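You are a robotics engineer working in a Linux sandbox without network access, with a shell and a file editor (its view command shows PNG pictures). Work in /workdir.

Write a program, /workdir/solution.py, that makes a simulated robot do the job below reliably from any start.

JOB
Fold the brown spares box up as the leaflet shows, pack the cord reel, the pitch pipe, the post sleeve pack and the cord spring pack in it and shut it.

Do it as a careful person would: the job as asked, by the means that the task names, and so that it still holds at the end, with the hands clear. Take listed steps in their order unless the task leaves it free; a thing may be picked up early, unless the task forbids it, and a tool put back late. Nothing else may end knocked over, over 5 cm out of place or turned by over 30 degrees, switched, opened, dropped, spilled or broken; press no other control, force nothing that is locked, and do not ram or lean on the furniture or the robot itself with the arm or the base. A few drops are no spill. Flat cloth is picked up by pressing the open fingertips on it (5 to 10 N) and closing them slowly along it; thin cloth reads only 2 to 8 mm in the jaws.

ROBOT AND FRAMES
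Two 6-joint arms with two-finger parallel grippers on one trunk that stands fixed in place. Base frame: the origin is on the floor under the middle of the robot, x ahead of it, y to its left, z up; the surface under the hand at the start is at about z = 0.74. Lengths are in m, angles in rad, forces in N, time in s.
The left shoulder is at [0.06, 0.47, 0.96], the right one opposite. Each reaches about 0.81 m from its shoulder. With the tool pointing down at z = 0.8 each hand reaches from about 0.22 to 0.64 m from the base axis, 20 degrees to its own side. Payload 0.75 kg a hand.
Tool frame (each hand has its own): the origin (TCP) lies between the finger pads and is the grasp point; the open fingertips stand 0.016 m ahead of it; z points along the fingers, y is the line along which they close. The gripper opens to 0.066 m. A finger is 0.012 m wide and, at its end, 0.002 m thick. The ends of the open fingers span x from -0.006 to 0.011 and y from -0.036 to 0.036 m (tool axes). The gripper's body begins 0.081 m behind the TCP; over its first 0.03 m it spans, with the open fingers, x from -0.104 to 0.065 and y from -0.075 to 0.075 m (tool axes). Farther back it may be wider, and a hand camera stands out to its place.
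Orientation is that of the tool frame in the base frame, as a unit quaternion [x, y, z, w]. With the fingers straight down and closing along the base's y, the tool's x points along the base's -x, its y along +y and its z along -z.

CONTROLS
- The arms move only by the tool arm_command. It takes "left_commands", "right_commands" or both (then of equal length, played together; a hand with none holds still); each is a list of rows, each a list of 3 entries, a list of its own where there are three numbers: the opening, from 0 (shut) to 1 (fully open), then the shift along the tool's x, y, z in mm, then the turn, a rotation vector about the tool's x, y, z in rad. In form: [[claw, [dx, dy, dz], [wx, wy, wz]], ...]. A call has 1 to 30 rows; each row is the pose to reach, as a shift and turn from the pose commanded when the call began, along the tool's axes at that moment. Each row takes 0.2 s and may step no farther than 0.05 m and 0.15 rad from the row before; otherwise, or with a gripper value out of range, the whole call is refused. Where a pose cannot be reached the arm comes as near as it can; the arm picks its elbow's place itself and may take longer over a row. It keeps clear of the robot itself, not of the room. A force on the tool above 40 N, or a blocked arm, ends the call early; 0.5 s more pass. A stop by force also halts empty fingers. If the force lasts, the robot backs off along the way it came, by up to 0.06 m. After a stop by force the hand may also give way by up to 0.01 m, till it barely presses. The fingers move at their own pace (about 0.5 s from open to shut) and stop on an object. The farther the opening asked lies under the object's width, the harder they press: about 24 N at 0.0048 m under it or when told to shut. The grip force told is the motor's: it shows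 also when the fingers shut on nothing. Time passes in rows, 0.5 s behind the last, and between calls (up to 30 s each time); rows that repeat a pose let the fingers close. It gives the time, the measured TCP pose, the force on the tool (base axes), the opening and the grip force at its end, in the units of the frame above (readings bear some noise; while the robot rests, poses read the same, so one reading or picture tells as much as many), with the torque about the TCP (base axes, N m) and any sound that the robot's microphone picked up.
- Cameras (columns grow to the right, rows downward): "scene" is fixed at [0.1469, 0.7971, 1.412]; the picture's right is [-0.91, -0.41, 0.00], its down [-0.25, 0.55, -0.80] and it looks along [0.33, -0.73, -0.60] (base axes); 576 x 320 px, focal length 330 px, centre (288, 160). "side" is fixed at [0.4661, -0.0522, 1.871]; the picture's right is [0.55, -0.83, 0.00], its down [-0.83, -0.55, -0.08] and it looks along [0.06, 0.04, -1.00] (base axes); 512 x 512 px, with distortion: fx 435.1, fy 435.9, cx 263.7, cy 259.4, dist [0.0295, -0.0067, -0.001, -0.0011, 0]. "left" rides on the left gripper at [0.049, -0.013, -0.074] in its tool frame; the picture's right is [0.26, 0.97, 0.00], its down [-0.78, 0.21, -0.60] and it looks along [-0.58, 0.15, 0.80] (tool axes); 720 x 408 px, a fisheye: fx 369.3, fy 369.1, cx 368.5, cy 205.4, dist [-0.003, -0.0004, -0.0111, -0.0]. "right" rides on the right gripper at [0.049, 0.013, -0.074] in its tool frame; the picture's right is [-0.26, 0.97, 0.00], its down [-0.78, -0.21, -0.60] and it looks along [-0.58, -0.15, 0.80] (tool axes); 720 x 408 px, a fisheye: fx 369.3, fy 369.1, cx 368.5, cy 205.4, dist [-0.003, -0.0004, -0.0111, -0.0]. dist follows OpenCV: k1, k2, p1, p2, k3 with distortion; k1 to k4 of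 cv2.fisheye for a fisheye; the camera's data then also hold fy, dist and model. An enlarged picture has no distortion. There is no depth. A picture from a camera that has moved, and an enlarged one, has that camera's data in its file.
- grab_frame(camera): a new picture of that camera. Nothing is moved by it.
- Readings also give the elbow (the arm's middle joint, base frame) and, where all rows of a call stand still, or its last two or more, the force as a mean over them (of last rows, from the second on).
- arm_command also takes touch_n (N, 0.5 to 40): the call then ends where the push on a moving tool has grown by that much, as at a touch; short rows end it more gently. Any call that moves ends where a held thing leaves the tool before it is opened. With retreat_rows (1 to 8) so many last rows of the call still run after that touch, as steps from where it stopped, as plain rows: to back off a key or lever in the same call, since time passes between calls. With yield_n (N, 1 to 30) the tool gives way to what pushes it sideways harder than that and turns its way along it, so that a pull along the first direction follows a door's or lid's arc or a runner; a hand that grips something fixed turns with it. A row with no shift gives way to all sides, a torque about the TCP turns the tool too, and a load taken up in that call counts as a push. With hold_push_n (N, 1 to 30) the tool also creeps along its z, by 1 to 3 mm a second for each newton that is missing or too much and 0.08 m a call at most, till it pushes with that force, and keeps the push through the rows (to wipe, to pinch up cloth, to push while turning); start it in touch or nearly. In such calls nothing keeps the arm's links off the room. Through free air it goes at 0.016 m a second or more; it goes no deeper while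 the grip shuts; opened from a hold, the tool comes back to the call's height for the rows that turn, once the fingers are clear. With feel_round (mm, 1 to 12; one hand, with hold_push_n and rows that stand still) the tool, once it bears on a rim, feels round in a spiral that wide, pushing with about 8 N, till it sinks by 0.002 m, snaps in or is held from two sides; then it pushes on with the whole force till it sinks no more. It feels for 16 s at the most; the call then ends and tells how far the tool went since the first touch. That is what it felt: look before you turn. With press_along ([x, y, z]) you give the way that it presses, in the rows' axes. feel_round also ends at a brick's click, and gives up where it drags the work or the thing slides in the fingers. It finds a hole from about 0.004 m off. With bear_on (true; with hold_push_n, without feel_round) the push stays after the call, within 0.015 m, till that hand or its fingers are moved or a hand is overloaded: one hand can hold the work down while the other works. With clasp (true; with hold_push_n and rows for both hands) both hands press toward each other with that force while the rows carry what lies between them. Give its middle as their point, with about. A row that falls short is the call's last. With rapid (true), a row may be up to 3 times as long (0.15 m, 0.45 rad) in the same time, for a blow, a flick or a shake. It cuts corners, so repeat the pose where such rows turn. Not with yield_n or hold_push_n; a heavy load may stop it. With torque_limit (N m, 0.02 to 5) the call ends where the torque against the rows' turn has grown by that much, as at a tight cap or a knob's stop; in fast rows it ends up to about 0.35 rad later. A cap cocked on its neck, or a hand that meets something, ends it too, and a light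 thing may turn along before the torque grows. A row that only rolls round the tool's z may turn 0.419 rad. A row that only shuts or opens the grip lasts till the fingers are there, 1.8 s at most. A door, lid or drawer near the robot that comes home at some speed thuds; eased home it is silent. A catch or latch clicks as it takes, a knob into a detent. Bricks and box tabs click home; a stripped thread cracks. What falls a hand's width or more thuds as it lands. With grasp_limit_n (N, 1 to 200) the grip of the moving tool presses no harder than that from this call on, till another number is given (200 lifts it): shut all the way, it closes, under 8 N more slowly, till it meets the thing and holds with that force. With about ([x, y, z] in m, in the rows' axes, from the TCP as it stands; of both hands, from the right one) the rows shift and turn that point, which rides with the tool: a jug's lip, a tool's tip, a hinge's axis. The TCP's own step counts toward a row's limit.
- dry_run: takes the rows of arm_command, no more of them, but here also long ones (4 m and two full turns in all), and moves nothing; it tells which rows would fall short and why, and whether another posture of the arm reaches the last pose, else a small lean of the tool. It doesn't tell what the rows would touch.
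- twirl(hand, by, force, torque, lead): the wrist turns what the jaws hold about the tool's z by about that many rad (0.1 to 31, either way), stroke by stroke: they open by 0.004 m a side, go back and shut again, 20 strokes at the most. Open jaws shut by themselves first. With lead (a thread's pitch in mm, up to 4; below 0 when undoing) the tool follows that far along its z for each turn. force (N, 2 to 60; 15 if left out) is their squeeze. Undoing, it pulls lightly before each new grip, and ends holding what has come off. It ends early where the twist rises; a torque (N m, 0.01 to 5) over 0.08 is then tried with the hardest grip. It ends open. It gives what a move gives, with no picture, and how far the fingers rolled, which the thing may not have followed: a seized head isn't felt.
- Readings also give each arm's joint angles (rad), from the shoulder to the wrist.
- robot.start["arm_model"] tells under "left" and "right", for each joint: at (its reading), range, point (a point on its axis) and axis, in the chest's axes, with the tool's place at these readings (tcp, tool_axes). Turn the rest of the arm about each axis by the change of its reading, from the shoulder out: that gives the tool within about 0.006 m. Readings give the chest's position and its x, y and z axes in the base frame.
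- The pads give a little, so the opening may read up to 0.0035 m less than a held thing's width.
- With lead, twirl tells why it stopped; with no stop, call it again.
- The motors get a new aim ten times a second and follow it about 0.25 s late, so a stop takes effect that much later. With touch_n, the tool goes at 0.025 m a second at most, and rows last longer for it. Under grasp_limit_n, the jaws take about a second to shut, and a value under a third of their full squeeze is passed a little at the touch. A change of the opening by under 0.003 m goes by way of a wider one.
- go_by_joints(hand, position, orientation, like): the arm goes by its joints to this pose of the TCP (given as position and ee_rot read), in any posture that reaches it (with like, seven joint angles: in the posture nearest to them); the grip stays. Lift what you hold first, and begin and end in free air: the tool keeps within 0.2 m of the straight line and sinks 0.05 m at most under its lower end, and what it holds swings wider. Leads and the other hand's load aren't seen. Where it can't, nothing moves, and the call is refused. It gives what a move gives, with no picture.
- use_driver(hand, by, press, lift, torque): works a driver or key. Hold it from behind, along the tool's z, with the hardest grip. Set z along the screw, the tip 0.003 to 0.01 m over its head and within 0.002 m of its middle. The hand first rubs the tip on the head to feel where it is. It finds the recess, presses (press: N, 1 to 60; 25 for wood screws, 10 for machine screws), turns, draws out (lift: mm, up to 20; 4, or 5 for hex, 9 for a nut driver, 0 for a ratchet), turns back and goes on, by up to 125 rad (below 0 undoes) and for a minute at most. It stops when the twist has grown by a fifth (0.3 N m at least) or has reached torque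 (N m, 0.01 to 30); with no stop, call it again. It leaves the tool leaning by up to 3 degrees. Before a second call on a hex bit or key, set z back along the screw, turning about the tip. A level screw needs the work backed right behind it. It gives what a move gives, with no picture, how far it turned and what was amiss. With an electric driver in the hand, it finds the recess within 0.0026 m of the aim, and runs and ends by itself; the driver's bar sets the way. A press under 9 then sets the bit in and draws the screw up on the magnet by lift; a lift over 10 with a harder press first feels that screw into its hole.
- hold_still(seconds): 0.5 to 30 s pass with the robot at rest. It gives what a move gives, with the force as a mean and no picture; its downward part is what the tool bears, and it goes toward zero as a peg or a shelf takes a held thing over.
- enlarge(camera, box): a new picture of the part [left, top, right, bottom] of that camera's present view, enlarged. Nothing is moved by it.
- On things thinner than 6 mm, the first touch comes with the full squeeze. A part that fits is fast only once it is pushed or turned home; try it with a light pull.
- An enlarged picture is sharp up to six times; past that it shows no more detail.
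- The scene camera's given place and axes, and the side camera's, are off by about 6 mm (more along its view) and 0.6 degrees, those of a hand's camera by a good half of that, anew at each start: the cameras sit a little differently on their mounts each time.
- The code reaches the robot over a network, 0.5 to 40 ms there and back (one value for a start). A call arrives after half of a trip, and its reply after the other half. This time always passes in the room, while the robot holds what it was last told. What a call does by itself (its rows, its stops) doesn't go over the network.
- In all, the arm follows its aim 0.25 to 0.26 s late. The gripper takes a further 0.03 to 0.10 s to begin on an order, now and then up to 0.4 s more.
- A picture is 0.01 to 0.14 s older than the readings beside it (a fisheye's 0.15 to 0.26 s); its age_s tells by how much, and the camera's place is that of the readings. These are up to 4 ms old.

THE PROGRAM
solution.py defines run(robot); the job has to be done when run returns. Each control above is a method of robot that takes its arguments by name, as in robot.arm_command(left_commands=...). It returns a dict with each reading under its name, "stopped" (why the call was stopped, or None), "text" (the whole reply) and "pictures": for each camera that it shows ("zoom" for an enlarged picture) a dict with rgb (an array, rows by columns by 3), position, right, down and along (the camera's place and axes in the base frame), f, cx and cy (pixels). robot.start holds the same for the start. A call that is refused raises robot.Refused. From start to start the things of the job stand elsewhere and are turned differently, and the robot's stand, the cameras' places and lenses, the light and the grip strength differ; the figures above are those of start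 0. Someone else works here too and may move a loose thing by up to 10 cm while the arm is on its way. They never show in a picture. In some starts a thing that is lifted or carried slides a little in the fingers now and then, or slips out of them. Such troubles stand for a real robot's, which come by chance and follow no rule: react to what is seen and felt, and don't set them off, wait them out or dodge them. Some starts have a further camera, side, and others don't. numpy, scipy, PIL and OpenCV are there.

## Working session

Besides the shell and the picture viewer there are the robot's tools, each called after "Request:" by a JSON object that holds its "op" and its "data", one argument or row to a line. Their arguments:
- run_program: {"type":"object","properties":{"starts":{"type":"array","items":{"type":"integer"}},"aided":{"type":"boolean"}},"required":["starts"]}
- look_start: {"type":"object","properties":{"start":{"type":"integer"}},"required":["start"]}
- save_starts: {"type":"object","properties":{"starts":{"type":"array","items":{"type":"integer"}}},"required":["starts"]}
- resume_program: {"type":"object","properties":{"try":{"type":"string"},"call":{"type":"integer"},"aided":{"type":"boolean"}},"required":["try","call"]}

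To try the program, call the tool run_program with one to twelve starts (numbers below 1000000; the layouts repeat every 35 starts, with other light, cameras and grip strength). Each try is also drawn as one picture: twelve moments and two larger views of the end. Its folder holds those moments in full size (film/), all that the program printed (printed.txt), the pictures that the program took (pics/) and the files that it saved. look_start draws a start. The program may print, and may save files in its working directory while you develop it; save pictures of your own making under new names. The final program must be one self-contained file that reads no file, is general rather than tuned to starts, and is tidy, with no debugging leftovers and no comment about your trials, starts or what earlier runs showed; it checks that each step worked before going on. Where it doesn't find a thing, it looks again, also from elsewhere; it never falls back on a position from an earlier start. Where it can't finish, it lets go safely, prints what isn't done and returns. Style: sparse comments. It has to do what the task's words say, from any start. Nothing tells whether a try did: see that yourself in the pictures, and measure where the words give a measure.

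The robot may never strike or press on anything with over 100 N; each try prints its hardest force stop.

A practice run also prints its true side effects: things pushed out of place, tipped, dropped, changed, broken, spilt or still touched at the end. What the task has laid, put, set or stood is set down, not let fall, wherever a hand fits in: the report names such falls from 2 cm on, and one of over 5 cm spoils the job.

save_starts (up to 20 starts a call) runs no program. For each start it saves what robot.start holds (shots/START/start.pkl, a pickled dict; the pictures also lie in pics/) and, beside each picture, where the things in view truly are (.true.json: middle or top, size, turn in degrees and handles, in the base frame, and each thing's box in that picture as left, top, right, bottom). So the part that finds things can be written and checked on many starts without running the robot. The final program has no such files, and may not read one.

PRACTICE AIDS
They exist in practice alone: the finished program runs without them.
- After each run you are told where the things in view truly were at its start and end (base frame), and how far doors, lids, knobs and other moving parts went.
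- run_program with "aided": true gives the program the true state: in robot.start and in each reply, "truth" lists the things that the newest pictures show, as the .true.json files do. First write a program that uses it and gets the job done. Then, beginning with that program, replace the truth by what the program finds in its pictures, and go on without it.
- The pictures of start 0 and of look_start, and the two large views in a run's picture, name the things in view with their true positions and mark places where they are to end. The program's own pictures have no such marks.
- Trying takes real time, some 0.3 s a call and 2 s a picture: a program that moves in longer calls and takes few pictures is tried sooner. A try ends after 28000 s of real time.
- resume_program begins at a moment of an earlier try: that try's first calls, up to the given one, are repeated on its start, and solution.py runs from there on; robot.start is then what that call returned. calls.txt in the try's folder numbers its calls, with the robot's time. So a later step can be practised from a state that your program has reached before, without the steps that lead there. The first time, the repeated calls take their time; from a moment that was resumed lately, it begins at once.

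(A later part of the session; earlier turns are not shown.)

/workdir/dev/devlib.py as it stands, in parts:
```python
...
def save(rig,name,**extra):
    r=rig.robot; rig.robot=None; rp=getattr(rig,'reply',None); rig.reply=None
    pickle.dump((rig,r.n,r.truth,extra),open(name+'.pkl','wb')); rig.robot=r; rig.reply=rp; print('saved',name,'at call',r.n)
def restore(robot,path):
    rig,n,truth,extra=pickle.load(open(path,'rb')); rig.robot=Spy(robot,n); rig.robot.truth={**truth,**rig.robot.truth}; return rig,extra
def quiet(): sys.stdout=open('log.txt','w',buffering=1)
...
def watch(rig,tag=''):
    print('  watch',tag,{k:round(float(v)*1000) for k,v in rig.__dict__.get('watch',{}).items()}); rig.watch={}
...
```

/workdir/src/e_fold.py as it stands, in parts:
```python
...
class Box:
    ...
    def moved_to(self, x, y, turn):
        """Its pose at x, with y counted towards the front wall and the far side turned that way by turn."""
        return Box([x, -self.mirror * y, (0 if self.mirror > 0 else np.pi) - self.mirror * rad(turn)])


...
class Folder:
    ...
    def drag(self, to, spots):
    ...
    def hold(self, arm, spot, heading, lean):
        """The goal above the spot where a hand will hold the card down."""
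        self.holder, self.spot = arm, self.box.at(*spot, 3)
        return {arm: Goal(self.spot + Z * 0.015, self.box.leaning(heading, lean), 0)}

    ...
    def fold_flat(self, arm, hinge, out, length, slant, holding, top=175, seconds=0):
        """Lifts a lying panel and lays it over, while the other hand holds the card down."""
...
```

```bash
cd /workdir; cat src/c_view.py src/e_fold.py
```

```text
# ---------------------------------------------------------------- cameras

class View:
    def __init__(self, picture, arm, name):
        self.name, self.arm, self.data = name, arm, picture
        self.rgb = picture['rgb']
        u, _, vt = np.linalg.svd(np.column_stack([picture['right'], picture['down'], picture['along']]))
        self.told = A(picture['position'], float), u @ vt
        self.mount_error = np.zeros(6)
        if arm is not None:
            self.motors, self.load = arm.motors.copy(), arm.load(arm.motors)
            p, R = arm.chain(self.motors)[:2]
            self.mount = R.T @ (self.told[0] - p), R.T @ self.told[1]
        self.place(None)
        image = cv2.GaussianBlur(self.rgb.astype(np.float32), (0, 0), 0.6)
        self.red, self.bright = image[..., 0], image.max(2)
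        self.warm = np.log((image[..., 0] + 3) / (image[..., 1] + 3))

    def pose_with(self, errors):
        if self.arm is None:
            errors = self.mount_error if errors is None else errors
            return self.told[0] + errors[:3], rot(errors[3:]) @ self.told[1]
        errors = self.arm.errors if errors is None else errors
        p, R = self.arm.chain(self.motors + self.arm.offset(self.motors, errors, self.load))[:2]
        return p + R @ (self.mount[0] + errors[10:13]), R @ rot(errors[13:16]) @ self.mount[1]

    def place(self, errors):
        self.p, self.R = self.pose_with(errors)

    def project(self, points, pose=None):
        p, R = (self.p, self.R) if pose is None else pose
        v = (points - p) @ R
        x, y, z = v[..., 0], v[..., 1], v[..., 2]
        d, model = self.data, self.data.get('model')
        if model == 'fisheye':
            r = np.hypot(x, y) + 1e-12
            t = np.minimum(np.arctan2(r, z), 1.35)
            k = d['dist']
            scale = t * (1 + t ** 2 * (k[0] + t ** 2 * (k[1] + t ** 2 * (k[2] + t ** 2 * k[3])))) / r
            x, y = x * scale, y * scale
        else:
            z = np.maximum(z, 1e-3)
            x, y = np.clip(x / z, -3, 3), np.clip(y / z, -3, 3)
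            if model == 'radial':
                k1, k2, p1, p2, k3 = d['dist']
                r2 = np.minimum(x * x + y * y, 2.5)
                scale = 1 + r2 * (k1 + r2 * (k2 + r2 * k3))
                x, y = (x * scale + 2 * p1 * x * y + p2 * (r2 + 2 * x * x),
                        y * scale + p1 * (r2 + 2 * y * y) + 2 * p2 * x * y)
        return np.stack([d['f'] * x + d['cx'], d.get('fy', d['f']) * y + d['cy']], -1)

    @staticmethod
    def sample(image, uv):
        return map_coordinates(image, [uv[..., 1], uv[..., 0]], order=1, cval=np.nan)


HALF_OUTLINE = [(0, -193.3), (35.8, -193.3), (37.9, -196.1), (68.8, -196.1), (70.8, -193.3), (90.7, -193.3),
                (93.6, -137.8), (97.8, -137.8), (99.7, -142.3), (135.4, -142.3), (145.3, -122.3), (145.3, -83.4),
                (147.3, -83.4), (147.3, 83.4), (145.3, 83.4), (145.3, 121.5), (135.4, 141.2), (99.7, 141.2),
                (96.2, 137.8), (92, 138.5), (92.3, 144), (100.1, 145.2), (109, 151.2), (117.2, 160.5),
                (126.1, 173.9), (134.5, 190.6), (134.5, 276.5), (92, 293.3), (92, 300.3), (86.6, 300.3),
                (75, 342.5), (0, 342.5)]
OUTLINE = A(HALF_OUTLINE + [(-x, y) for x, y in HALF_OUTLINE[::-1]]) * MM


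def outline_samples(step=0.006):
    points, normals = [], []
    for a, b in zip(OUTLINE[:-1], OUTLINE[1:]):
        length = np.linalg.norm(b - a)
        n = int(length / step + 0.5) if length > 0.009 else 0
        for k in range(n):
            points.append([*(a + (b - a) * (k + 0.5) / n), CARD])
            normals.append([(b - a)[1] / length, -(b - a)[0] / length, 0])
    return A(points), A(normals)


def placed(pose, points):
    """Box axes to base frame; pose is x, y and yaw."""
    return np.asarray(points) @ rot_z(pose[2]).T + [pose[0], pose[1], TABLE]


def find_outline(view, points, normals, reach):
    """Searches across the expected outline for the step from card to table."""
    uv = view.project(points)
    along = view.project(points + np.cross(Z, normals) * MM) - uv
    n = along[:, ::-1] * [1, -1] / (np.linalg.norm(along, axis=1)[:, None] + 1e-9)
    n *= np.sign(np.sum(n * (view.project(points + normals * MM) - uv), 1))[:, None]
    s = np.arange(-reach - 8, reach + 8.1, 0.5)
    line = uv[:, None] + n[:, None] * s[None, :, None]
    warm, bright, red = (view.sample(image, line) for image in (view.warm, view.bright, view.red))
    k = np.arange(16, len(s) - 16)
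    likely = (warm[:, k - 6] > 0.05) & (warm[:, k + 14] < warm[:, k - 6] - 0.25) & (warm[:, k + 14] < -0.05)
    likely &= (bright[:, k - 6] > 60) & (bright[:, k + 14] > 0.3 * bright[:, k - 6])
    score = np.nan_to_num(red[:, k - 2] - red[:, k + 2])
    best = (score * likely).argmax(1)
    i = np.flatnonzero(((score * likely).max(1) > 12) & (best > 0) & (best < len(k) - 1))
    a, b, c = (score[i, best[i] + d] for d in (-1, 0, 1))
    shift = s[k][best[i]] + np.clip(0.25 * (a - c) / (a - 2 * b + c - 1e-9), -0.5, 0.5)
    return i, uv[i] + n[i] * shift[:, None], n[i]


def gauss_newton(residuals, x, spread, scale, rounds=4):
    """Robust fit; spread is the standard deviation of a zero-mean prior on x."""
    for _ in range(rounds):
        r = residuals(x)
        J = np.column_stack([(residuals(x + d) - r) / 1e-5 for d in np.eye(len(x)) * 1e-5])
        w = 1 / (1 + (r / scale) ** 2) / scale ** 2
        H = J.T @ (J * w[:, None]) + np.diag(1 / spread ** 2)
        x = x - np.linalg.solve(H, J.T @ (w * r) + x / spread ** 2)
    return x, H


ARM_SPREAD = A([0.015] * 3 + [0.03] * 3 + [0.002, 0.003, 0.005, 0.005] + [0.003] * 3 + [0.007] * 3)
MOUNT_SPREAD = A([0.008] * 3 + [0.01] * 3)


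def calibrate(rig, views, pose):
    """Fits the blank's place and the errors of joints and cameras to the outline in all views."""
    points, normals = outline_samples()
    names = sorted({v.name for v in views})
    by_hand = {v.name: v.arm is not None for v in views}
    spread = np.concatenate([[0.05, 0.05, 0.2]] + [ARM_SPREAD if by_hand[n] else MOUNT_SPREAD for n in names])
    ends = np.cumsum([3] + [16 if by_hand[n] else 6 for n in names])
    part = {n: slice(a, b) for n, a, b in zip(names, ends, ends[1:])}
    x = np.zeros(len(spread))
    for reach in (40, 30, 20, 12, 6, 4):
        at = pose + x[:3]
        found = []
        for v in views:
            v.place(x[part[v.name]])
            found.append(find_outline(v, placed(at, points), normals @ rot_z(at[2]).T,
                                      reach if v.arm else max(4, reach // 3)))

        def residuals(x):
            world = placed(pose + x[:3], points)
            return np.concatenate([np.sum((v.project(world[i], v.pose_with(x[part[v.name]])) - uv) * n, 1)
                                   for v, (i, uv, n) in zip(views, found)])
        x = gauss_newton(residuals, x, spread, max(1.0, reach / 5), 2)[0]
    for arm in rig.arms:
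        if arm.name in part:
            arm.errors = x[part[arm.name]].copy()
            arm.aim_q = arm.aim_q + arm.offset(arm.aim_q)
            arm.aim = arm.tip(arm.aim_q)
    rig.mount_errors = {n: x[part[n]] for n in names if not by_hand[n]}
    for v in views:
        v.place(x[part[v.name]])
    return pose + x[:3], np.median(np.abs(residuals(x))), [len(f[0]) for f in found]


# ---------------------------------------------------------------- folding

class Box:
    """Box axes, in mm: x away from the robot, y towards the lid, z up from the table."""

    def __init__(self, pose):
        self.pose = A(pose, float)
        self.mirror = 1 if np.cos(pose[2]) > 0 else -1

    def along(self, x, y, z=0.0):
        return rot_z(self.pose[2]) @ [self.mirror * x, y, z]

    def at(self, x, y, z=0.0):
        return A([*self.pose[:2], TABLE]) + self.along(x, y, z) * MM

    def local(self, p):
        return (p - self.at(0, 0)) @ rot_z(self.pose[2]) * [self.mirror, 1, 1] / MM

    def leaning(self, heading, lean, roll=0.0):
        way = self.along(np.cos(rad(heading)), np.sin(rad(heading)))
        return leaning(np.degrees(np.arctan2(way[1], way[0])), lean, roll * self.mirror)

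    def moved_to(self, x, y, turn):
        """Its pose at x, with y counted towards the front wall and the far side turned that way by turn."""
        return Box([x, -self.mirror * y, (0 if self.mirror > 0 else np.pi) - self.mirror * rad(turn)])


def tip_extent(R, way):
    return 0.006 * abs(way @ R[:, 0]) + 0.002 * abs(way @ R[:, 1])


def standing(p, R):
    """Where the tip is when its lowest corner is at p."""
    return p + Z * tip_extent(R, Z)


def reaching(arm, points, least=0):
    """The most upright hand that reaches all the points."""
    way = np.mean(points, 0) - arm.shoulder
    for lean in range(least, 50, 5):
        R = leaning(np.degrees(np.arctan2(way[1], way[0])), lean)
        joints = [arm.solve(p + Z * up, R) for p in points for up in (0, 0.1)]
        if all(q is not None and q[2] > 0.7 for q in joints):
            return R
    raise Failed(f'the {arm.name} hand does not reach {points[0].round(3)}')


class Hook:
    """A hand whose fingers close across a crease. Places are those of the outer finger's pad, from the crease."""

    def __init__(self, arm, crease, out, slant, lean, length):
        self.arm, self.crease, self.out, self.slant = arm, crease, out, slant
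        self.roll = {}
        for self.sign in (1, -1):
            self.lean(lean)
            q = arm.solve(self.at(length, 0).p, self.R)
            self.roll[self.sign] = 9 if q is None else abs(q[5])
        self.sign = min(self.roll, key=self.roll.get)
        self.lean(lean)

    def lean(self, degrees):
        self.R = frame(-Z - self.out * np.tan(rad(degrees)) + self.slant, self.out * self.sign)

    def at(self, outward, up, opening=66, force=None):
        pad = standing(self.crease + (self.out * outward + Z * up) * MM, self.R)
        return Goal(pad - self.R[:, 1] * self.sign * opening * MM / 2, self.R, opening / 66, force)

    def measured(self):
        p, R = self.arm.pose
        pad = p + R[:, 1] * self.sign * self.arm.width / 2 - Z * tip_extent(R, Z) - self.crease
        return pad @ self.out / MM, pad[2] / MM


class Folder:
    def __init__(self, rig, box):
        self.rig, self.box = rig, box
        self.front, self.back = (rig.right, rig.left) if box.mirror > 0 else (rig.left, rig.right)

    def press(self, spots, force):
        """Sets shut fingertips on the card."""
        self.rig.move({a: [Goal(standing(p, a.aim[1])), Goal(force=-Z * force)] for a, p in spots.items()},
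                      speed=0.05, wait=1)

    def drag(self, to, spots):
        box, rig = self.box, self.rig
        hands = dict(zip((self.front, self.back), spots))
        turns = {a: reaching(a, [box.at(*s, 3), to.at(*s, 3)], 10) for a, s in hands.items()}
        rig.travel({a: Goal(box.at(*s, 20), turns[a], 0) for a, s in hands.items()})
        self.press({a: box.at(*s, 3) for a, s in hands.items()}, 5)
        change = to.pose - box.pose
        change[2] = wrap(change[2])
        steps = [Box(box.pose + change * s) for s in np.linspace(0, 1, 5)[1:]]
        rig.move({a: [Goal(standing(b.at(*s, 3), turns[a])) for b in steps] for a, s in hands.items()}, speed=0.06)
        rig.rise(*hands)
        self.box = to

    def hold(self, arm, spot, heading, lean):
        """The goal above the spot where a hand will hold the card down."""
        self.holder, self.spot = arm, self.box.at(*spot, 3)
        return {arm: Goal(self.spot + Z * 0.015, self.box.leaning(heading, lean), 0)}

    def bear(self, force=10, against=0):
        return [Goal(standing(self.spot, self.holder.aim[1]), force=against - Z * force)]

    def lift_edge(self, hook, length, push, height):
        """Pushes on a lying panel's edge and takes it up by friction, till its crease has given a little."""
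        rig, arm, out = self.rig, hook.arm, hook.out
        for attempt in range(4):
            rig.move({arm: [hook.at(length + 7, 0), Goal(force=-Z * 3)], self.holder: self.bear(0) + self.bear()}, speed=0.05, wait=1)
            rig.move({arm: [hook.at(length, 0), Goal(force=-out * push - Z * 3)], self.holder: self.bear() + self.bear(10, out * push / 2)}, speed=0.03, wait=1)
            self.note('pushed', arm)
            edge = hook.measured()[0]
            rig.move({arm: [hook.at(np.sqrt(length ** 2 - z ** 2), z + 7, force=-out * push) for z in (height / 2, height)]}, speed=0.025)
            outward, up = hook.measured()
            self.note('lifted', arm)
            held = np.hypot(outward, up) > edge - 9 - height / 6 and up > height / 2
            if held:
                rig.call('hold_still', seconds=3)
            rig.move({arm: [hook.at(length + 7, up + (0 if held else 10), force=0 * Z)], self.holder: self.bear()}, speed=0.06)
            self.note('released', arm)
            if held:
                return
            push += 1
        raise Failed('a panel does not come up from the table')

    def fold_flat(self, arm, hinge, out, length, slant, holding, top=175, seconds=0):
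        """Lifts a lying panel and lays it over, while the other hand holds the card down."""
        box, rig = self.box, self.rig
        hook = Hook(arm, box.at(*hinge), box.along(*out), box.along(*slant), 10, length)
        rig.travel({arm: hook.at(length + 7, 15), **holding})
        rig.settle(*rig.arms)
        self.lift_edge(hook, length, 11, length * 0.45)

        def behind(angle, r, force):
            c, s = np.cos(rad(angle)), np.sin(rad(angle))
            return hook.at(r * c + 1.5 * s, r * s + 1.5 - 1.5 * c, force=force * (Z * c - hook.out * s))

        rig.move({arm: [hook.at(length + 5, 1), hook.at(length - 1, 1)]}, speed=0.05)
        path = [hook.at(length * np.cos(a) - 1, length * np.sin(a) - 10, force=-hook.out * 5) for a in rad([20, 35, 50])]
        rig.move({arm: path}, speed=0.04)
        self.note('50', arm)
        path = [behind(angle, length - 14, 4) for angle in [*range(70, top, 15), top]]
        rig.move({arm: path[:3]}, speed=0.06)
        self.note('100', arm)
        rig.move({arm: path[3:]}, speed=0.08, wait=int(seconds * 5))
        rig.move({arm: [behind(angle, length - 10, 0) for angle in (150, 125, 100, 75)]}, speed=0.15)
        rig.rise(*rig.arms)

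    def fold_ear(self, side, end, holding, gap=20, seconds=0):
        """Turns an ear round its corner and pinches it towards its wall."""
        box, rig = self.box, self.rig
        arm = self.back if end > 0 else self.front
        hook = Hook(arm, box.at(side * 96.5, end * 83.3), box.along(side, 0), box.along(0, -end * 0.8), 0, 0)

        def goal(outer, beyond, opening):
            g = hook.at(outer, 18, opening)
            g.p += box.along(0, end * beyond) * MM
            return g

        rig.travel({arm: goal(20, 44, 0), **holding})
        rig.move({self.holder: self.bear(0) + self.bear(7)}, speed=0.05)
        rig.move({arm: [goal(-8, 42, 0), goal(-20, 34, 0)]}, speed=0.06)
        self.note('30', arm)
        rig.move({arm: [goal(8, 22, 44), goal(8, 0, 44)]}, speed=0.06)
        self.note('95', arm)
        rig.move({arm: [goal(6, -15, 38), goal(4, -28, 30), goal(2, -36, gap)]}, speed=0.05, wait=int(seconds * 5) + 1)
        self.note('pinch', arm)
        rig.move({arm: [goal(5, -25, 36), goal(8, 0, 44), goal(8, 28, 44)]}, speed=0.1)
        rig.rise(arm)

    def roll_front(self, holding):
        box, rig, arm = self.box, self.rig, self.front
        hinge, out = box.at(0, -86.6), box.along(0, -1)
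        hook = Hook(arm, hinge, out, 0 * Z, 15, 107)
        rig.travel({arm: hook.at(114, 15), **holding})
        rig.settle(*rig.arms)
        self.lift_edge(hook, 106.7, 8, 45)
        rig.move({arm: [hook.at(125, 70, 0)]})
        hook.lean(48)
        rig.move({arm: [hook.at(125, 30, 0), hook.at(115, 2, 0)]})
        rig.move({arm: [hook.at(90, 2, 0), hook.at(65, 6, 0), hook.at(42, 12, 0)]}, speed=0.06)
        self.note('under', arm, pic=True)
        rig.move({arm: [hook.at(38 * np.cos(a) + 4, 38 * np.sin(a) - 2, 0, force=4 * (Z * np.cos(a) - out * np.sin(a))) for a in rad([35, 55, 75, 90])]}, speed=0.05)
        self.note('up', arm, pic=True)
        for lean, opening, z in ((48, 20, 35), (48, 44, 35), (35, 44, 35), (20, 44, 34), (5, 44, 31), (0, 34, 26), (0, 24, 20), (0, 16, 17), (0, 5, 17)):
            hook.lean(lean)
            rig.move({arm: [hook.at(1.5, z, opening, force=-out * (3 if lean else 0))]}, speed=0.05, wait=1)
            self.note((lean, opening), arm, pic=lean in (35, 5) or opening in (24, 5))
        rig.move({arm: [hook.at(8, 17, 25)]}, speed=0.05, wait=1)
        rig.rise(*rig.arms)
```

```bash
cd /workdir; cat dev/devlib.py; cat solution.py; cat log.sh; cat dev/cam.py
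```

```text
import glob,sys,pickle,time,os
exec(''.join(open(f).read() for f in sorted(glob.glob('/workdir/src/*.py'))))
np.set_printoptions(precision=4,suppress=True,linewidth=170)
class Spy:
    """wraps the robot: counts calls, keeps the truth"""
    def __init__(s,robot,n=0): s.r=robot; s.start=robot.start; s.Refused=robot.Refused; s.n=n; s.truth={}; s.fresh=set(); s.note(robot.start)
    def note(s,r):
        if r.get('truth'): s.fresh=set()
        for t in r.get('truth') or []:
            k=t['name'].replace('brown spares box ',''); s.truth[k]=t; s.fresh.add(k)
        for l in r.get('text','').split('\n'):
            if not(l.startswith(('left','right','clock','chest','taken','stops so far')) and 'short' not in l or 'times; it has' in l): print('   >>',s.n,l[:250])
        if 'clock' in r: s.clock=r['clock']
    def __getattr__(s,name):
        def f(**k):
            s.n+=1; r=getattr(s.r,name)(**k); s.note(r); return r
        return f
SHORT={'right side':'RS','left side':'LS','right front ear':'RFE','left front ear':'LFE','right back ear':'RBE','left back ear':'LBE','front wall':'FW','wall top':'WT','inner wall':'IW','back wall':'BW','lid':'LID','lid flap':'FL','right lid wing':'RW','left lid wing':'LW'}
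def true_pose(rig):
    T=rig.robot.truth; t=T['brown spares box']; yaw=rad(t['yaw'])
    ks=[k for k in('lid flap','lid','back wall','front wall') if k in rig.robot.fresh and abs(T[k]['pivot'][2]-0.7415)<0.002]
    if ks:
        k=ks[0]; d=(A(T[k]['pivot'])-t['centre'])*(-1 if k=='front wall' else 1); y2=np.arctan2(d[1],d[0])-np.pi/2
        if abs(wrap(y2-yaw))<rad(0.8): yaw+=np.clip(wrap(y2-yaw),-rad(0.5),rad(0.5))
    return A([*t['centre'][:2],yaw])
def state(rig,tag='',cam='scene'):
    if cam: rig.call('grab_frame',camera=cam)
    T=rig.robot.truth
    if not T: return
    t=T['brown spares box']
    print(f'[{rig.robot.n}] {tag} |',' '.join(f"{s}={T[k]['now']:.0f}" for k,s in SHORT.items() if k in rig.robot.fresh and (abs(T[k]["now"])>=0.5 or k.endswith("side"))),'| box',t['centre'],t['yaw'],t['tilt'])
def show(rig,a,tag='',box=None):
    p,R=a.pose; e=p-a.aim[0]; o=p*1000; F=a.felt
    if box is not None: B=rot_z(box[2]); o=(p-[box[0],box[1],TABLE])@B*1000; e=e@B; F=F@B
    print(f'  {tag} {a.name} p',o.round(1),'err',(e*1000).round(1),'deg',np.degrees(log_rot(R@a.aim[1].T)).round(1),'F',F.round(0),'w %.1f'%(a.width*1000))
def save(rig,name,**extra):
    r=rig.robot; rig.robot=None; rp=getattr(rig,'reply',None); rig.reply=None
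    pickle.dump((rig,r.n,r.truth,extra),open(name+'.pkl','wb')); rig.robot=r; rig.reply=rp; print('saved',name,'at call',r.n)
def restore(robot,path):
    rig,n,truth,extra=pickle.load(open(path,'rb')); rig.robot=Spy(robot,n); rig.robot.truth={**truth,**rig.robot.truth}; return rig,extra
def quiet(): sys.stdout=open('log.txt','w',buffering=1)
def zoom(rig,p,size=0.3,cam='side'):
    d=rig.cams[cam]; v=View(d,None,cam); uv=v.project(A(p)); r=size/2*d['f']/np.linalg.norm(A(p)-v.p)
    h,w=d['rgb'].shape[:2]
    return rig.look(cam,[int(max(0,uv[0]-r)),int(max(0,uv[1]-r)),int(min(w,uv[0]+r)),int(min(h,uv[1]+r))])
def quick_cal(rig,pose):
    views=[]
    for dx,dy,z,head,lean,roll in((0.33,0.16,0.95,0,0,0),(0.30,0.17,0.88,-40,25,20),(0.42,0.20,0.92,-90,5,0),(0.45,0.2,0.86,-100,30,-25),(0.40,0.17,0.93,-30,10,100),(0.36,0.15,0.84,-30,0,-20)):
        rig.move({a:[Goal(A([dx,dy*a.side+pose[1]*0.3,z]),leaning(head*a.side,lean,roll*a.side),1)] for a in rig.arms},wait=2)
        views+=[rig.look(a.name) for a in rig.arms]
    views+=[rig.look(c) for c in rig.cams]
    t=time.time(); out=calibrate(rig,views,pose); print('cal',out,pose,time.time()-t)
    for a in rig.arms: print((a.errors*1000).round(1))
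    return out[0]
def begin(robot):
    quiet(); rig=Rig(Spy(robot)); rig.cams={c:p for c,p in robot.start['pictures'].items() if c in('scene','side')}
    return rig
def _note(self,tag,arm,cam='side',pic=False):
    box=self.box; p=box.local(arm.pose[0]); e=p-box.local(arm.aim[0])
    print(f'  {tag}: p',p.round(1),'err',e.round(1),'F',(box.local(box.at(0,0)+arm.felt*MM)).round(0),'w %.1f'%(arm.width*1000),end=' ')
    if pic: zoom(self.rig,arm.pose[0],0.3,'scene')
    state(self.rig,'',cam)
Folder.note=_note
def _sync(self,cam='side'):
    state(self.rig,'sync',cam); self.box=Box(true_pose(self.rig))
Folder.sync=_sync

def _grid(x,y,z,step=14):
    ax=[np.linspace(a,b,max(2,int(np.ceil((b-a)/step))+1)) for a,b in(x,y,z)]
    P=np.stack(np.meshgrid(*ax,indexing='ij'),-1); m=np.ones(P.shape[:3],bool); m[1:-1,1:-1,1:-1]=False
    return P[m]*MM
BODY=np.vstack([_grid((-25,22),(-75,75),(-130,-97)),_grid((-107,-55),(-22,22),(-145,-105)),_grid((-55,-25),(-15,15),(-150,-120)),_grid((27,62),(-30,30),(-125,-88)),_grid((-28,25),(-30,30),(-235,-130),20)])
def hand_cloud(arm,q,grip):
    p,R=arm.tip(q); o=grip*33; F=[]
    for d in(0,12,25,40,55,75,97):
        w=6+min(d,60)*0.3; t=2+min(d,75)*0.38
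        for s in(-1,1):
            for x in(-w,0,w):
                F+=[(x,s*(o+d*0.08),-d),(x,s*(o+t),-d)]
    P=np.vstack([A(F)*MM,BODY])@R.T+p
    pts=arm.chain(q)[2]; e,w=pts[2],pts[3]; ax=unit(w-e); u=unit(cross(ax,Z)); v=cross(ax,u)
    fore=A([e+(w-e)*s+0.035*(u*np.cos(a)+v*np.sin(a)) for s in np.linspace(0,1.08,12) for a in np.arange(6)*np.pi/3])
    return np.vstack([P,fore])
from scipy.spatial import cKDTree
_play=Rig.play
def _watched(self,rows,**k):
    w=self.__dict__.setdefault('watch',{})
    for i in range(len(next(iter(rows.values())))):
        C={a:hand_cloud(a,rows[a][i][4],rows[a][i][2]) if a in rows else hand_cloud(a,a.aim_q,a.grip) for a in self.arms}
        d=cKDTree(C[self.left]).query(C[self.right],distance_upper_bound=0.1)[0].min()
        P=np.vstack(list(C.values()))
        plat=np.hypot(np.maximum(P[:,0]-0.18,0),np.maximum(P[:,2]-0.833,0)).min()
        foot=(P[:,0]-(P[:,2]-TABLE)*0.45)[np.abs(P[:,1])<0.4].max(initial=0)
        low=min(c[84:,2].min() for c in C.values())-TABLE
        for key,val in(('hands',d),('plat',plat),('-foot',-foot),('body z',low),('elbow',min(rows[a][i][4][2] for a in rows)/1e3*100),('q4',min(rows[a][i][4][4] for a in rows)/10)):
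            w[key]=min(w.get(key,9),val)
    return _play(self,rows,**k)
if 'WATCH' not in os.environ or os.environ['WATCH']=='1': Rig.play=_watched
def watch(rig,tag=''):
    print('  watch',tag,{k:round(float(v)*1000) for k,v in rig.__dict__.get('watch',{}).items()}); rig.watch={}
class Fake:
    Refused=RuntimeError
    def __init__(s):
        s.arms={n:Arm(n) for n in('left','right')}; s.cmd={}; s.g={}; s.truth={}; s.n=0; s.t=0
        for n,a in s.arms.items():
            R=leaning(-30*a.side,0); s.cmd[n]=(A([0.33,0.25*a.side,0.9]),R); s.g[n]=1
        s.start=s.reply()
    def reply(s):
        r={'stopped':None,'text':''}
        for n,a in s.arms.items():
            p,R=s.cmd[n]; q=a.solve(p+R@TIP,R)
            if q is None: q=s.__dict__[n]
            s.__dict__[n]=q; j=np.insert(q*a.signs,2,0)
            r.update({n+'_position':p,n+'_ee_rot':Rotation.from_matrix(R).as_quat(),n+'_joint angles':j,n+'_grip_width':s.g[n]*0.066,n+'_contact_force':[0,0,0]})
        return r
    def arm_command(s,**k):
        s.n+=1
        for n in s.arms:
            if n+'_commands' in k:
                rows=k[n+'_commands']; g,d,w=rows[-1]; p,R=s.cmd[n]; s.cmd[n]=(p+R@A(d)*MM,R@rot(w)); s.g[n]=g
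        s.t+=0.5+0.2*len(rows)
        return s.reply()
    def hold_still(s,seconds): s.t+=seconds; return s.reply()
def fake(x=0.39,y=0.10,turn=0):
    rig=Rig(Fake()); rig.settle=lambda *a,**k:None
    f=Folder(rig,Box([0,0,np.pi]).moved_to(x,y,turn)); f.note=lambda *a,**k:None; f.sync=lambda *a,**k:None
    return rig,f
import sys; sys.path.insert(0,'/workdir/dev')
from devlib import *
def run(robot):
    quiet(); rig,ex_=restore(robot,'/workdir/runs/017_start5/a.pkl'); L,R=rig.arms
    f=Folder(rig,Box(ex_['box'])); F,B=f.front,f.back; b=f.box
    f.sync(); b=f.box
    hR=b.leaning(90,40); rig.travel({F:Goal(b.at(45,-5,18),hR,0)}); f.press({F:b.at(45,-5,3)},10)
    way=b.along(-1,0); start=b.at(-96.5,5); N=11
    Rr=f.hook(B,start+way*0.05,way,10,b.along(0,-0.3)); mid=-Rr[:,1]*np.sign(Rr[:,1]@way)*FULL_OPEN/2
    place=lambda o,u: standing(start+(way*o+Z*u)*MM,Rr)+mid
    rig.travel({B:Goal(place(58,12),Rr,1)}); rig.settle(B)
    for up,hold in((11,0),(11,6),(16,3),(25,3)):
        rig.move({B:[Goal(place(58,0)),Goal(force=-Z*3)]},speed=0.04,wait=1); f.note(' down',B,None)
        rig.move({B:[Goal(place(51,0)),Goal(force=-way*N-Z*3)],F:[Goal(),Goal(force=-Z*10+way*N*0.5)]},speed=0.02,wait=1); f.note('push',B,None)
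        rig.go(B,place(51,up),force=-way*N,speed=0.02); f.note(up,B,'right')
        if hold: rig.call('hold_still',seconds=hold)
        rig.move({B:[Goal(place(58,up-4),force=0*Z)],F:[Goal(force=-Z*10)]},speed=0.06); f.note('rel',B,'right')
    f.sync()
d=/workdir/runs/$(ls -t /workdir/runs | head -1); echo $d; cat $d/log.txt | cut -c1-${1:-220}
import numpy as np, cv2, json
A=np.array
def load(png):
    c=json.load(open(png[:-4]+'.json')); c['rgb']=cv2.imread(png)[:,:,::-1].copy(); return c
def axes(c): 
    M=np.c_[c['right'],c['down'],c['along']]; u,_,vt=np.linalg.svd(M); return u@vt
def proj_cam(c,X):
    f=c['f']; fy=c.get('fy',f); m=c.get('model')
    if m=='fisheye':
        r=np.hypot(X[...,0],X[...,1])+1e-12; th=np.arctan2(r,X[...,2]); k=c['dist']; t2=th*th
        d=th*(1+t2*(k[0]+t2*(k[1]+t2*(k[2]+t2*k[3]))))/r; x=X[...,0]*d; y=X[...,1]*d
    else:
        x=X[...,0]/X[...,2]; y=X[...,1]/X[...,2]
        if m=='radial':
            k1,k2,p1,p2,k3=c['dist']; r2=x*x+y*y; q=1+r2*(k1+r2*(k2+r2*k3))
            x,y=x*q+2*p1*x*y+p2*(r2+2*x*x),y*q+p1*(r2+2*y*y)+2*p2*x*y
    return np.stack([f*x+c['cx'],fy*y+c['cy']],-1)
def proj(c,P): return proj_cam(c,(A(P)-A(c['position']))@axes(c))
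def ortho(c,origin,yaw,xr,yr,res,z=0.743):
    xs=np.arange(xr[0],xr[1],res); ys=np.arange(yr[1],yr[0],-res); X,Y=np.meshgrid(xs,ys)
    ca,sa=np.cos(yaw),np.sin(yaw)
    P=np.stack([origin[0]+ca*X-sa*Y,origin[1]+sa*X+ca*Y,np.full_like(X,z)],-1)
    uv=proj(c,P).astype(np.float32)
    return cv2.remap(c['rgb'],uv[...,0],uv[...,1],cv2.INTER_CUBIC)
```

```bash
cd /workdir; ls runs v shots/5 shots/5/pics; ls runs/017_start5 | head -30
```

```text
runs:
003_start5
004_start5
005_start5
006_start5
007_start5
008_start3
008_start5
009_start5
010_start5
011_start5
012_start5
013_start5
014_start5
015_start5
016_start5
017_start5
018_start5
019_start5
020_start5

shots/5:
pics
start.pkl

shots/5/pics:
000_left.json
000_left.png
000_left.true.json
000_right.json
000_right.png
000_right.true.json
000_scene.json
000_scene.png
000_scene.true.json
000_side.json
000_side.png
000_side.true.json

v:
cal.pkl
m.png
m2.png
o.png
p.png
a.pkl
calls.txt
film
film.png
log.txt
pics
printed.txt
solution.py
```

View /workdir/start0/pics/000_scene.png

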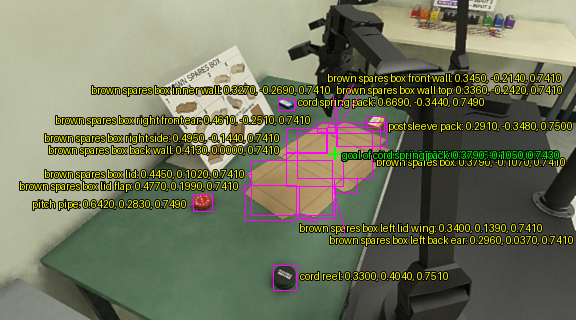

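```bash
cd /workdir; cat runs/017_start5/solution.py; ls runs/009_start5; cat > solution.py <<'E'
import sys; sys.path.insert(0,'/workdir/dev')
from devlib import *
def run(robot):
    quiet(); rig,ex_=restore(robot,'/workdir/runs/017_start5/a.pkl')
    f=Folder(rig,Box(ex_['box'])); f.sync()
    f.drag(f.box.moved_to(0.402,0.08,0),[(0,-50),(0,180)]); f.sync(); print(f.box.pose)
    save(rig,'a',box=f.box.pose)
    f.fold_flat(f.front,(96.5,-15),(1,0),50.8,(0,0.45),f.hold(f.back,(-55,15),-90,40)); f.sync(); watch(rig)
    save(rig,'b',box=f.box.pose)
    f.fold_flat(f.back,(-96.5,15),(-1,0),50.8,(0,-0.4),f.hold(f.front,(55,-15),90,40)); f.sync(); watch(rig)
    save(rig,'c',box=f.box.pose)
E
```

```text
import sys; sys.path.insert(0,'/workdir/dev')
from devlib import *
def run(robot):
    quiet(); rig,ex_=restore(robot,'/workdir/runs/009_start5/cal.pkl'); L,R=rig.arms
    for a in rig.arms: a.aim=a.tip(a.aim_q)
    f=Folder(rig,Box(ex_['box'])); F,B=f.front,f.back
    f.drag(f.box.moved_to(0.415,0.08,0),[(0,-50),(0,180)]); f.sync(); b=f.box
    f.fold_flat(F,(96.5,-20),(1,0),50.8,(0,0.5),B,(-55,15),b.leaning(-90,40),seconds=1)
    f.sync(); zoom(rig,b.at(0,0),0.45,'scene'); b=f.box; watch(rig)
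    f.fold_flat(B,(-96.5,20),(-1,0),50.8,(0,-0.5),F,(55,-15),b.leaning(90,40),seconds=1)
    f.sync(); zoom(rig,b.at(0,0),0.45,'scene'); watch(rig)
    save(rig,'a',box=f.box.pose)
cal.pkl
calls.txt
data.pkl
film
film.png
log.txt
pics
printed.txt
solution.py
```

Request:
{"op": "resume_program", "data": {
  "try": "017_start5",
  "call": 69,
  "aided": true
}}

```text
start 5: the program crashed; ended at 108 s after 40 calls; force stops 0; side effects: spares box is still touched; picture: runs/021_start5/film.png
truly, at the start (base frame, m): brown spares box middle [0.419, 0.119, 0.741], turned -172.0 degrees; cord reel middle [0.348, 0.378, 0.751], turned 176.0 degrees; brown spares box inside top [0.419, 0.117, 0.743], turned -172.0 degrees; pitch pipe middle [0.539, 0.362, 0.749], turned -23.0 degrees; post sleeve pack middle [0.317, -0.304, 0.75], turned -81.0 degrees; cord spring pack middle [0.388, -0.306, 0.749], turned -107.0 degrees; brown spares box right lid wing middle [0.34, -0.117, 0.741], turned to 0.0 degrees (shut 90.0, open 0.0); brown spares box right back ear middle [0.314, -0.009, 0.741], turned to 0.0 degrees (shut 90.0, open 0.0); brown spares box lid middle [0.45, -0.098, 0.741], turned to 0.0 degrees (shut 90.0, open 0.0); brown spares box back wall middle [0.435, 0.008, 0.741], turned to -0.0 degrees (shut 90.0, open 0.0); brown spares box front wall middle [0.403, 0.23, 0.741], turned to -0.0 degrees (shut 90.0, open 0.0); brown spares box wall top middle [0.398, 0.259, 0.741], turned to -0.0 degrees (shut 90.0, open 0.0); brown spares box right front ear middle [0.282, 0.213, 0.741], turned to -0.0 degrees (shut 90.0, open 0.0); brown spares box inner wall middle [0.394, 0.287, 0.741], turned to -0.0 degrees (shut 90.0, open 0.0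); brown spares box lid flap middle [0.465, -0.199, 0.741], turned to 0.0 degrees (shut 90.0, open 0.0); brown spares box right side middle [0.298, 0.102, 0.741], turned to 0.0 degrees (shut 90.0, open 0.0)
truly, at the end (base frame, m): brown spares box middle [0.405, 0.085, 0.741], turned -173.0 degrees; cord reel middle [0.348, 0.378, 0.751], turned 176.0 degrees; brown spares box inside top [0.405, 0.083, 0.743], turned -173.0 degrees; pitch pipe middle [0.539, 0.362, 0.749], turned -23.0 degrees; post sleeve pack middle [0.317, -0.304, 0.75], turned -81.0 degrees; cord spring pack middle [0.388, -0.306, 0.749], turned -107.0 degrees; brown spares box left side middle [0.526, 0.1, 0.741], turned to 0.0 degrees (shut 90.0, open 0.0); brown spares box right side middle [0.284, 0.071, 0.742], turned to 0.4 degrees (shut 90.0, open 0.0); brown spares box back wall middle [0.418, -0.026, 0.741], turned to 0.0 degrees (shut 90.0, open 0.0); brown spares box left front ear middle [0.513, 0.211, 0.742], turned to 0.3 degrees (shut 90.0, open 0.0); brown spares box right back ear middle [0.297, -0.04, 0.742], turned to 0.4 degrees (shut 90.0, open 0.0); brown spares box left back ear middle [0.539, -0.012, 0.742], turned to 0.2 degrees (shut 90.0, open 0.0); brown spares box front wall middle [0.392, 0.197, 0.742], turned to 0.2 degrees (shut 90.0, open 0.0); brown spares box right front ear middle [0.271, 0.183, 0.742], turned to 0.0 degrees (shut 90.0, open 0.0); brown spares box wall top middle [0.388, 0.225, 0.742], turned to -0.0 degrees (shut 90.0, open 0.0); brown spares box lid middle [0.431, -0.133, 0.742], turned to -0.0 degrees (shut 90.0, open 0.0)
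truly, parts that move: brown spares box right lid wing turns from 90 (shut) to 0 (open) degrees: 0 at the start, 0 to 0.4 on the way, 0.4 at the end; brown spares box right back ear turns from 90 (shut) to 0 (open) degrees: 0 at the start, 0 to 0.4 on the way, 0.4 at the end; brown spares box lid turns from 90 (shut) to 0 (open) degrees: 0 at the start, 0 to 0 on the way, -0 at the end; brown spares box back wall turns from 90 (shut) to 0 (open) degrees: -0 at the start, -0 to 0.2 on the way, 0 at the end; brown spares box front wall turns from 90 (shut) to 0 (open) degrees: -0 at the start, -0 to 0.3 on the way, 0.2 at the end; brown spares box wall top turns from 90 (shut) to 0 (open) degrees: -0 at the start, -0 to -0 on the way, -0 at the end; brown spares box right front ear turns from 90 (shut) to 0 (open) degrees: -0 at the start, -0 to -0 on the way, 0 at the end; brown spares box inner wall turns from 90 (shut) to 0 (open) degrees: -0 at the start, -0 to -0 on the way, -0 at the end
Traceback (most recent call last):
  File "solution.py", line 8, in run
    f.fold_flat(f.front,(96.5,-15),(1,0),50.8,(0,0.45),f.hold(f.back,(-55,15),-90,40)); f.sync(); watch(rig)
    ~~~~~~~~~~~^^^^^^^^^^^^^^^^^^^^^^^^^^^^^^^^^^^^^^^^^^^^^^^^^^^^^^^^^^^^^^^^^^^^^^^
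  File "<string>", line 602, in fold_flat
  File "<string>", line 594, in lift_edge
devlib.Failed: a panel does not come up from the table
```

```bash
cd /workdir; ./log.sh
```

```text
/workdir/runs/021_start5
[70] sync | RS=0 LS=0 | box [0.422, 0.084, 0.741] -176.0 0
[76] sync | RS=0 | box [0.409, 0.082, 0.742] -178.0 0
[ 0.409   0.082  -3.1051]
saved a at call 76
  pushed: p [113.6 -19.6   7.9] err [-1.2 -2.4  0.4] F [24.  5.  2.] w 65.9 [84]  | RS=0 LS=0 | box [0.409, 0.083, 0.741] -177.0 0
  lifted: p [ 85.3 -10.1  22.8] err [-23.9   7.  -14.6] F [13.  8. -4.] w 65.9 [86]  | RS=0 LS=0 | box [0.408, 0.085, 0.741] -176.0 0
  released: p [122.9 -17.6  31.1] err [ 1.1 -0.5  0.2] F [-13.  -8.   1.] w 65.9 [88]  | RS=0 LS=0 | box [0.409, 0.085, 0.741] -176.0 0
  pushed: p [112.9 -18.8   8.1] err [-1.8 -1.6  0.5] F [20.  4.  1.] w 65.9 [91]  | RS=0 LS=0 | box [0.408, 0.085, 0.741] -176.0 0
  lifted: p [ 83.2 -10.2  22.4] err [-26.1   6.9 -15. ] F [13.  8. -4.] w 65.9 [93]  | RS=0 LS=0 | box [0.405, 0.087, 0.741] -174.0 0
  released: p [122.6 -17.8  30.4] err [ 0.9 -0.7  0.3] F [-12.  -8.   2.] w 65.9 [95]  | RS=0 LS=0 | box [0.406, 0.086, 0.741] -174.0 0
  pushed: p [110.  -18.3   8.1] err [-4.7 -1.1  0.6] F [21.  4.  2.] w 65.9 [98]  | RS=0 LS=0 | box [0.405, 0.086, 0.741] -174.0 0
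  lifted: p [81.3 -8.5 21.1] err [-28.    8.7 -16.3] F [12.  8. -5.] w 65.9 [100]  | RS=0 LS=0 | box [0.405, 0.086, 0.741] -174.0 0
  released: p [123.5 -16.7  28.6] err [ 1.8  0.4 -0.2] F [-6. -4.  2.] w 65.9 [102]  | RS=0 LS=0 | box [0.405, 0.086, 0.741] -174.0 0
  pushed: p [109.3 -17.8   8.3] err [-5.4 -0.7  0.8] F [14. -1.  3.] w 66.1 [105]  | RS=0 LS=-0 | box [0.405, 0.086, 0.741] -174.0 0
  lifted: p [79.6 -8.4 20.6] err [-29.7   8.8 -16.8] F [11.  7. -5.] w 65.9 [107]  | RS=0 LS=0 | box [0.405, 0.086, 0.741] -173.0 0
  released: p [121.7 -17.6  27.2] err [ 0.  -0.5 -0.9] F [-12.  -8.   3.] w 65.9 [109]  | RS=0 LS=0 | box [0.405, 0.085, 0.741] -173.0 0
```

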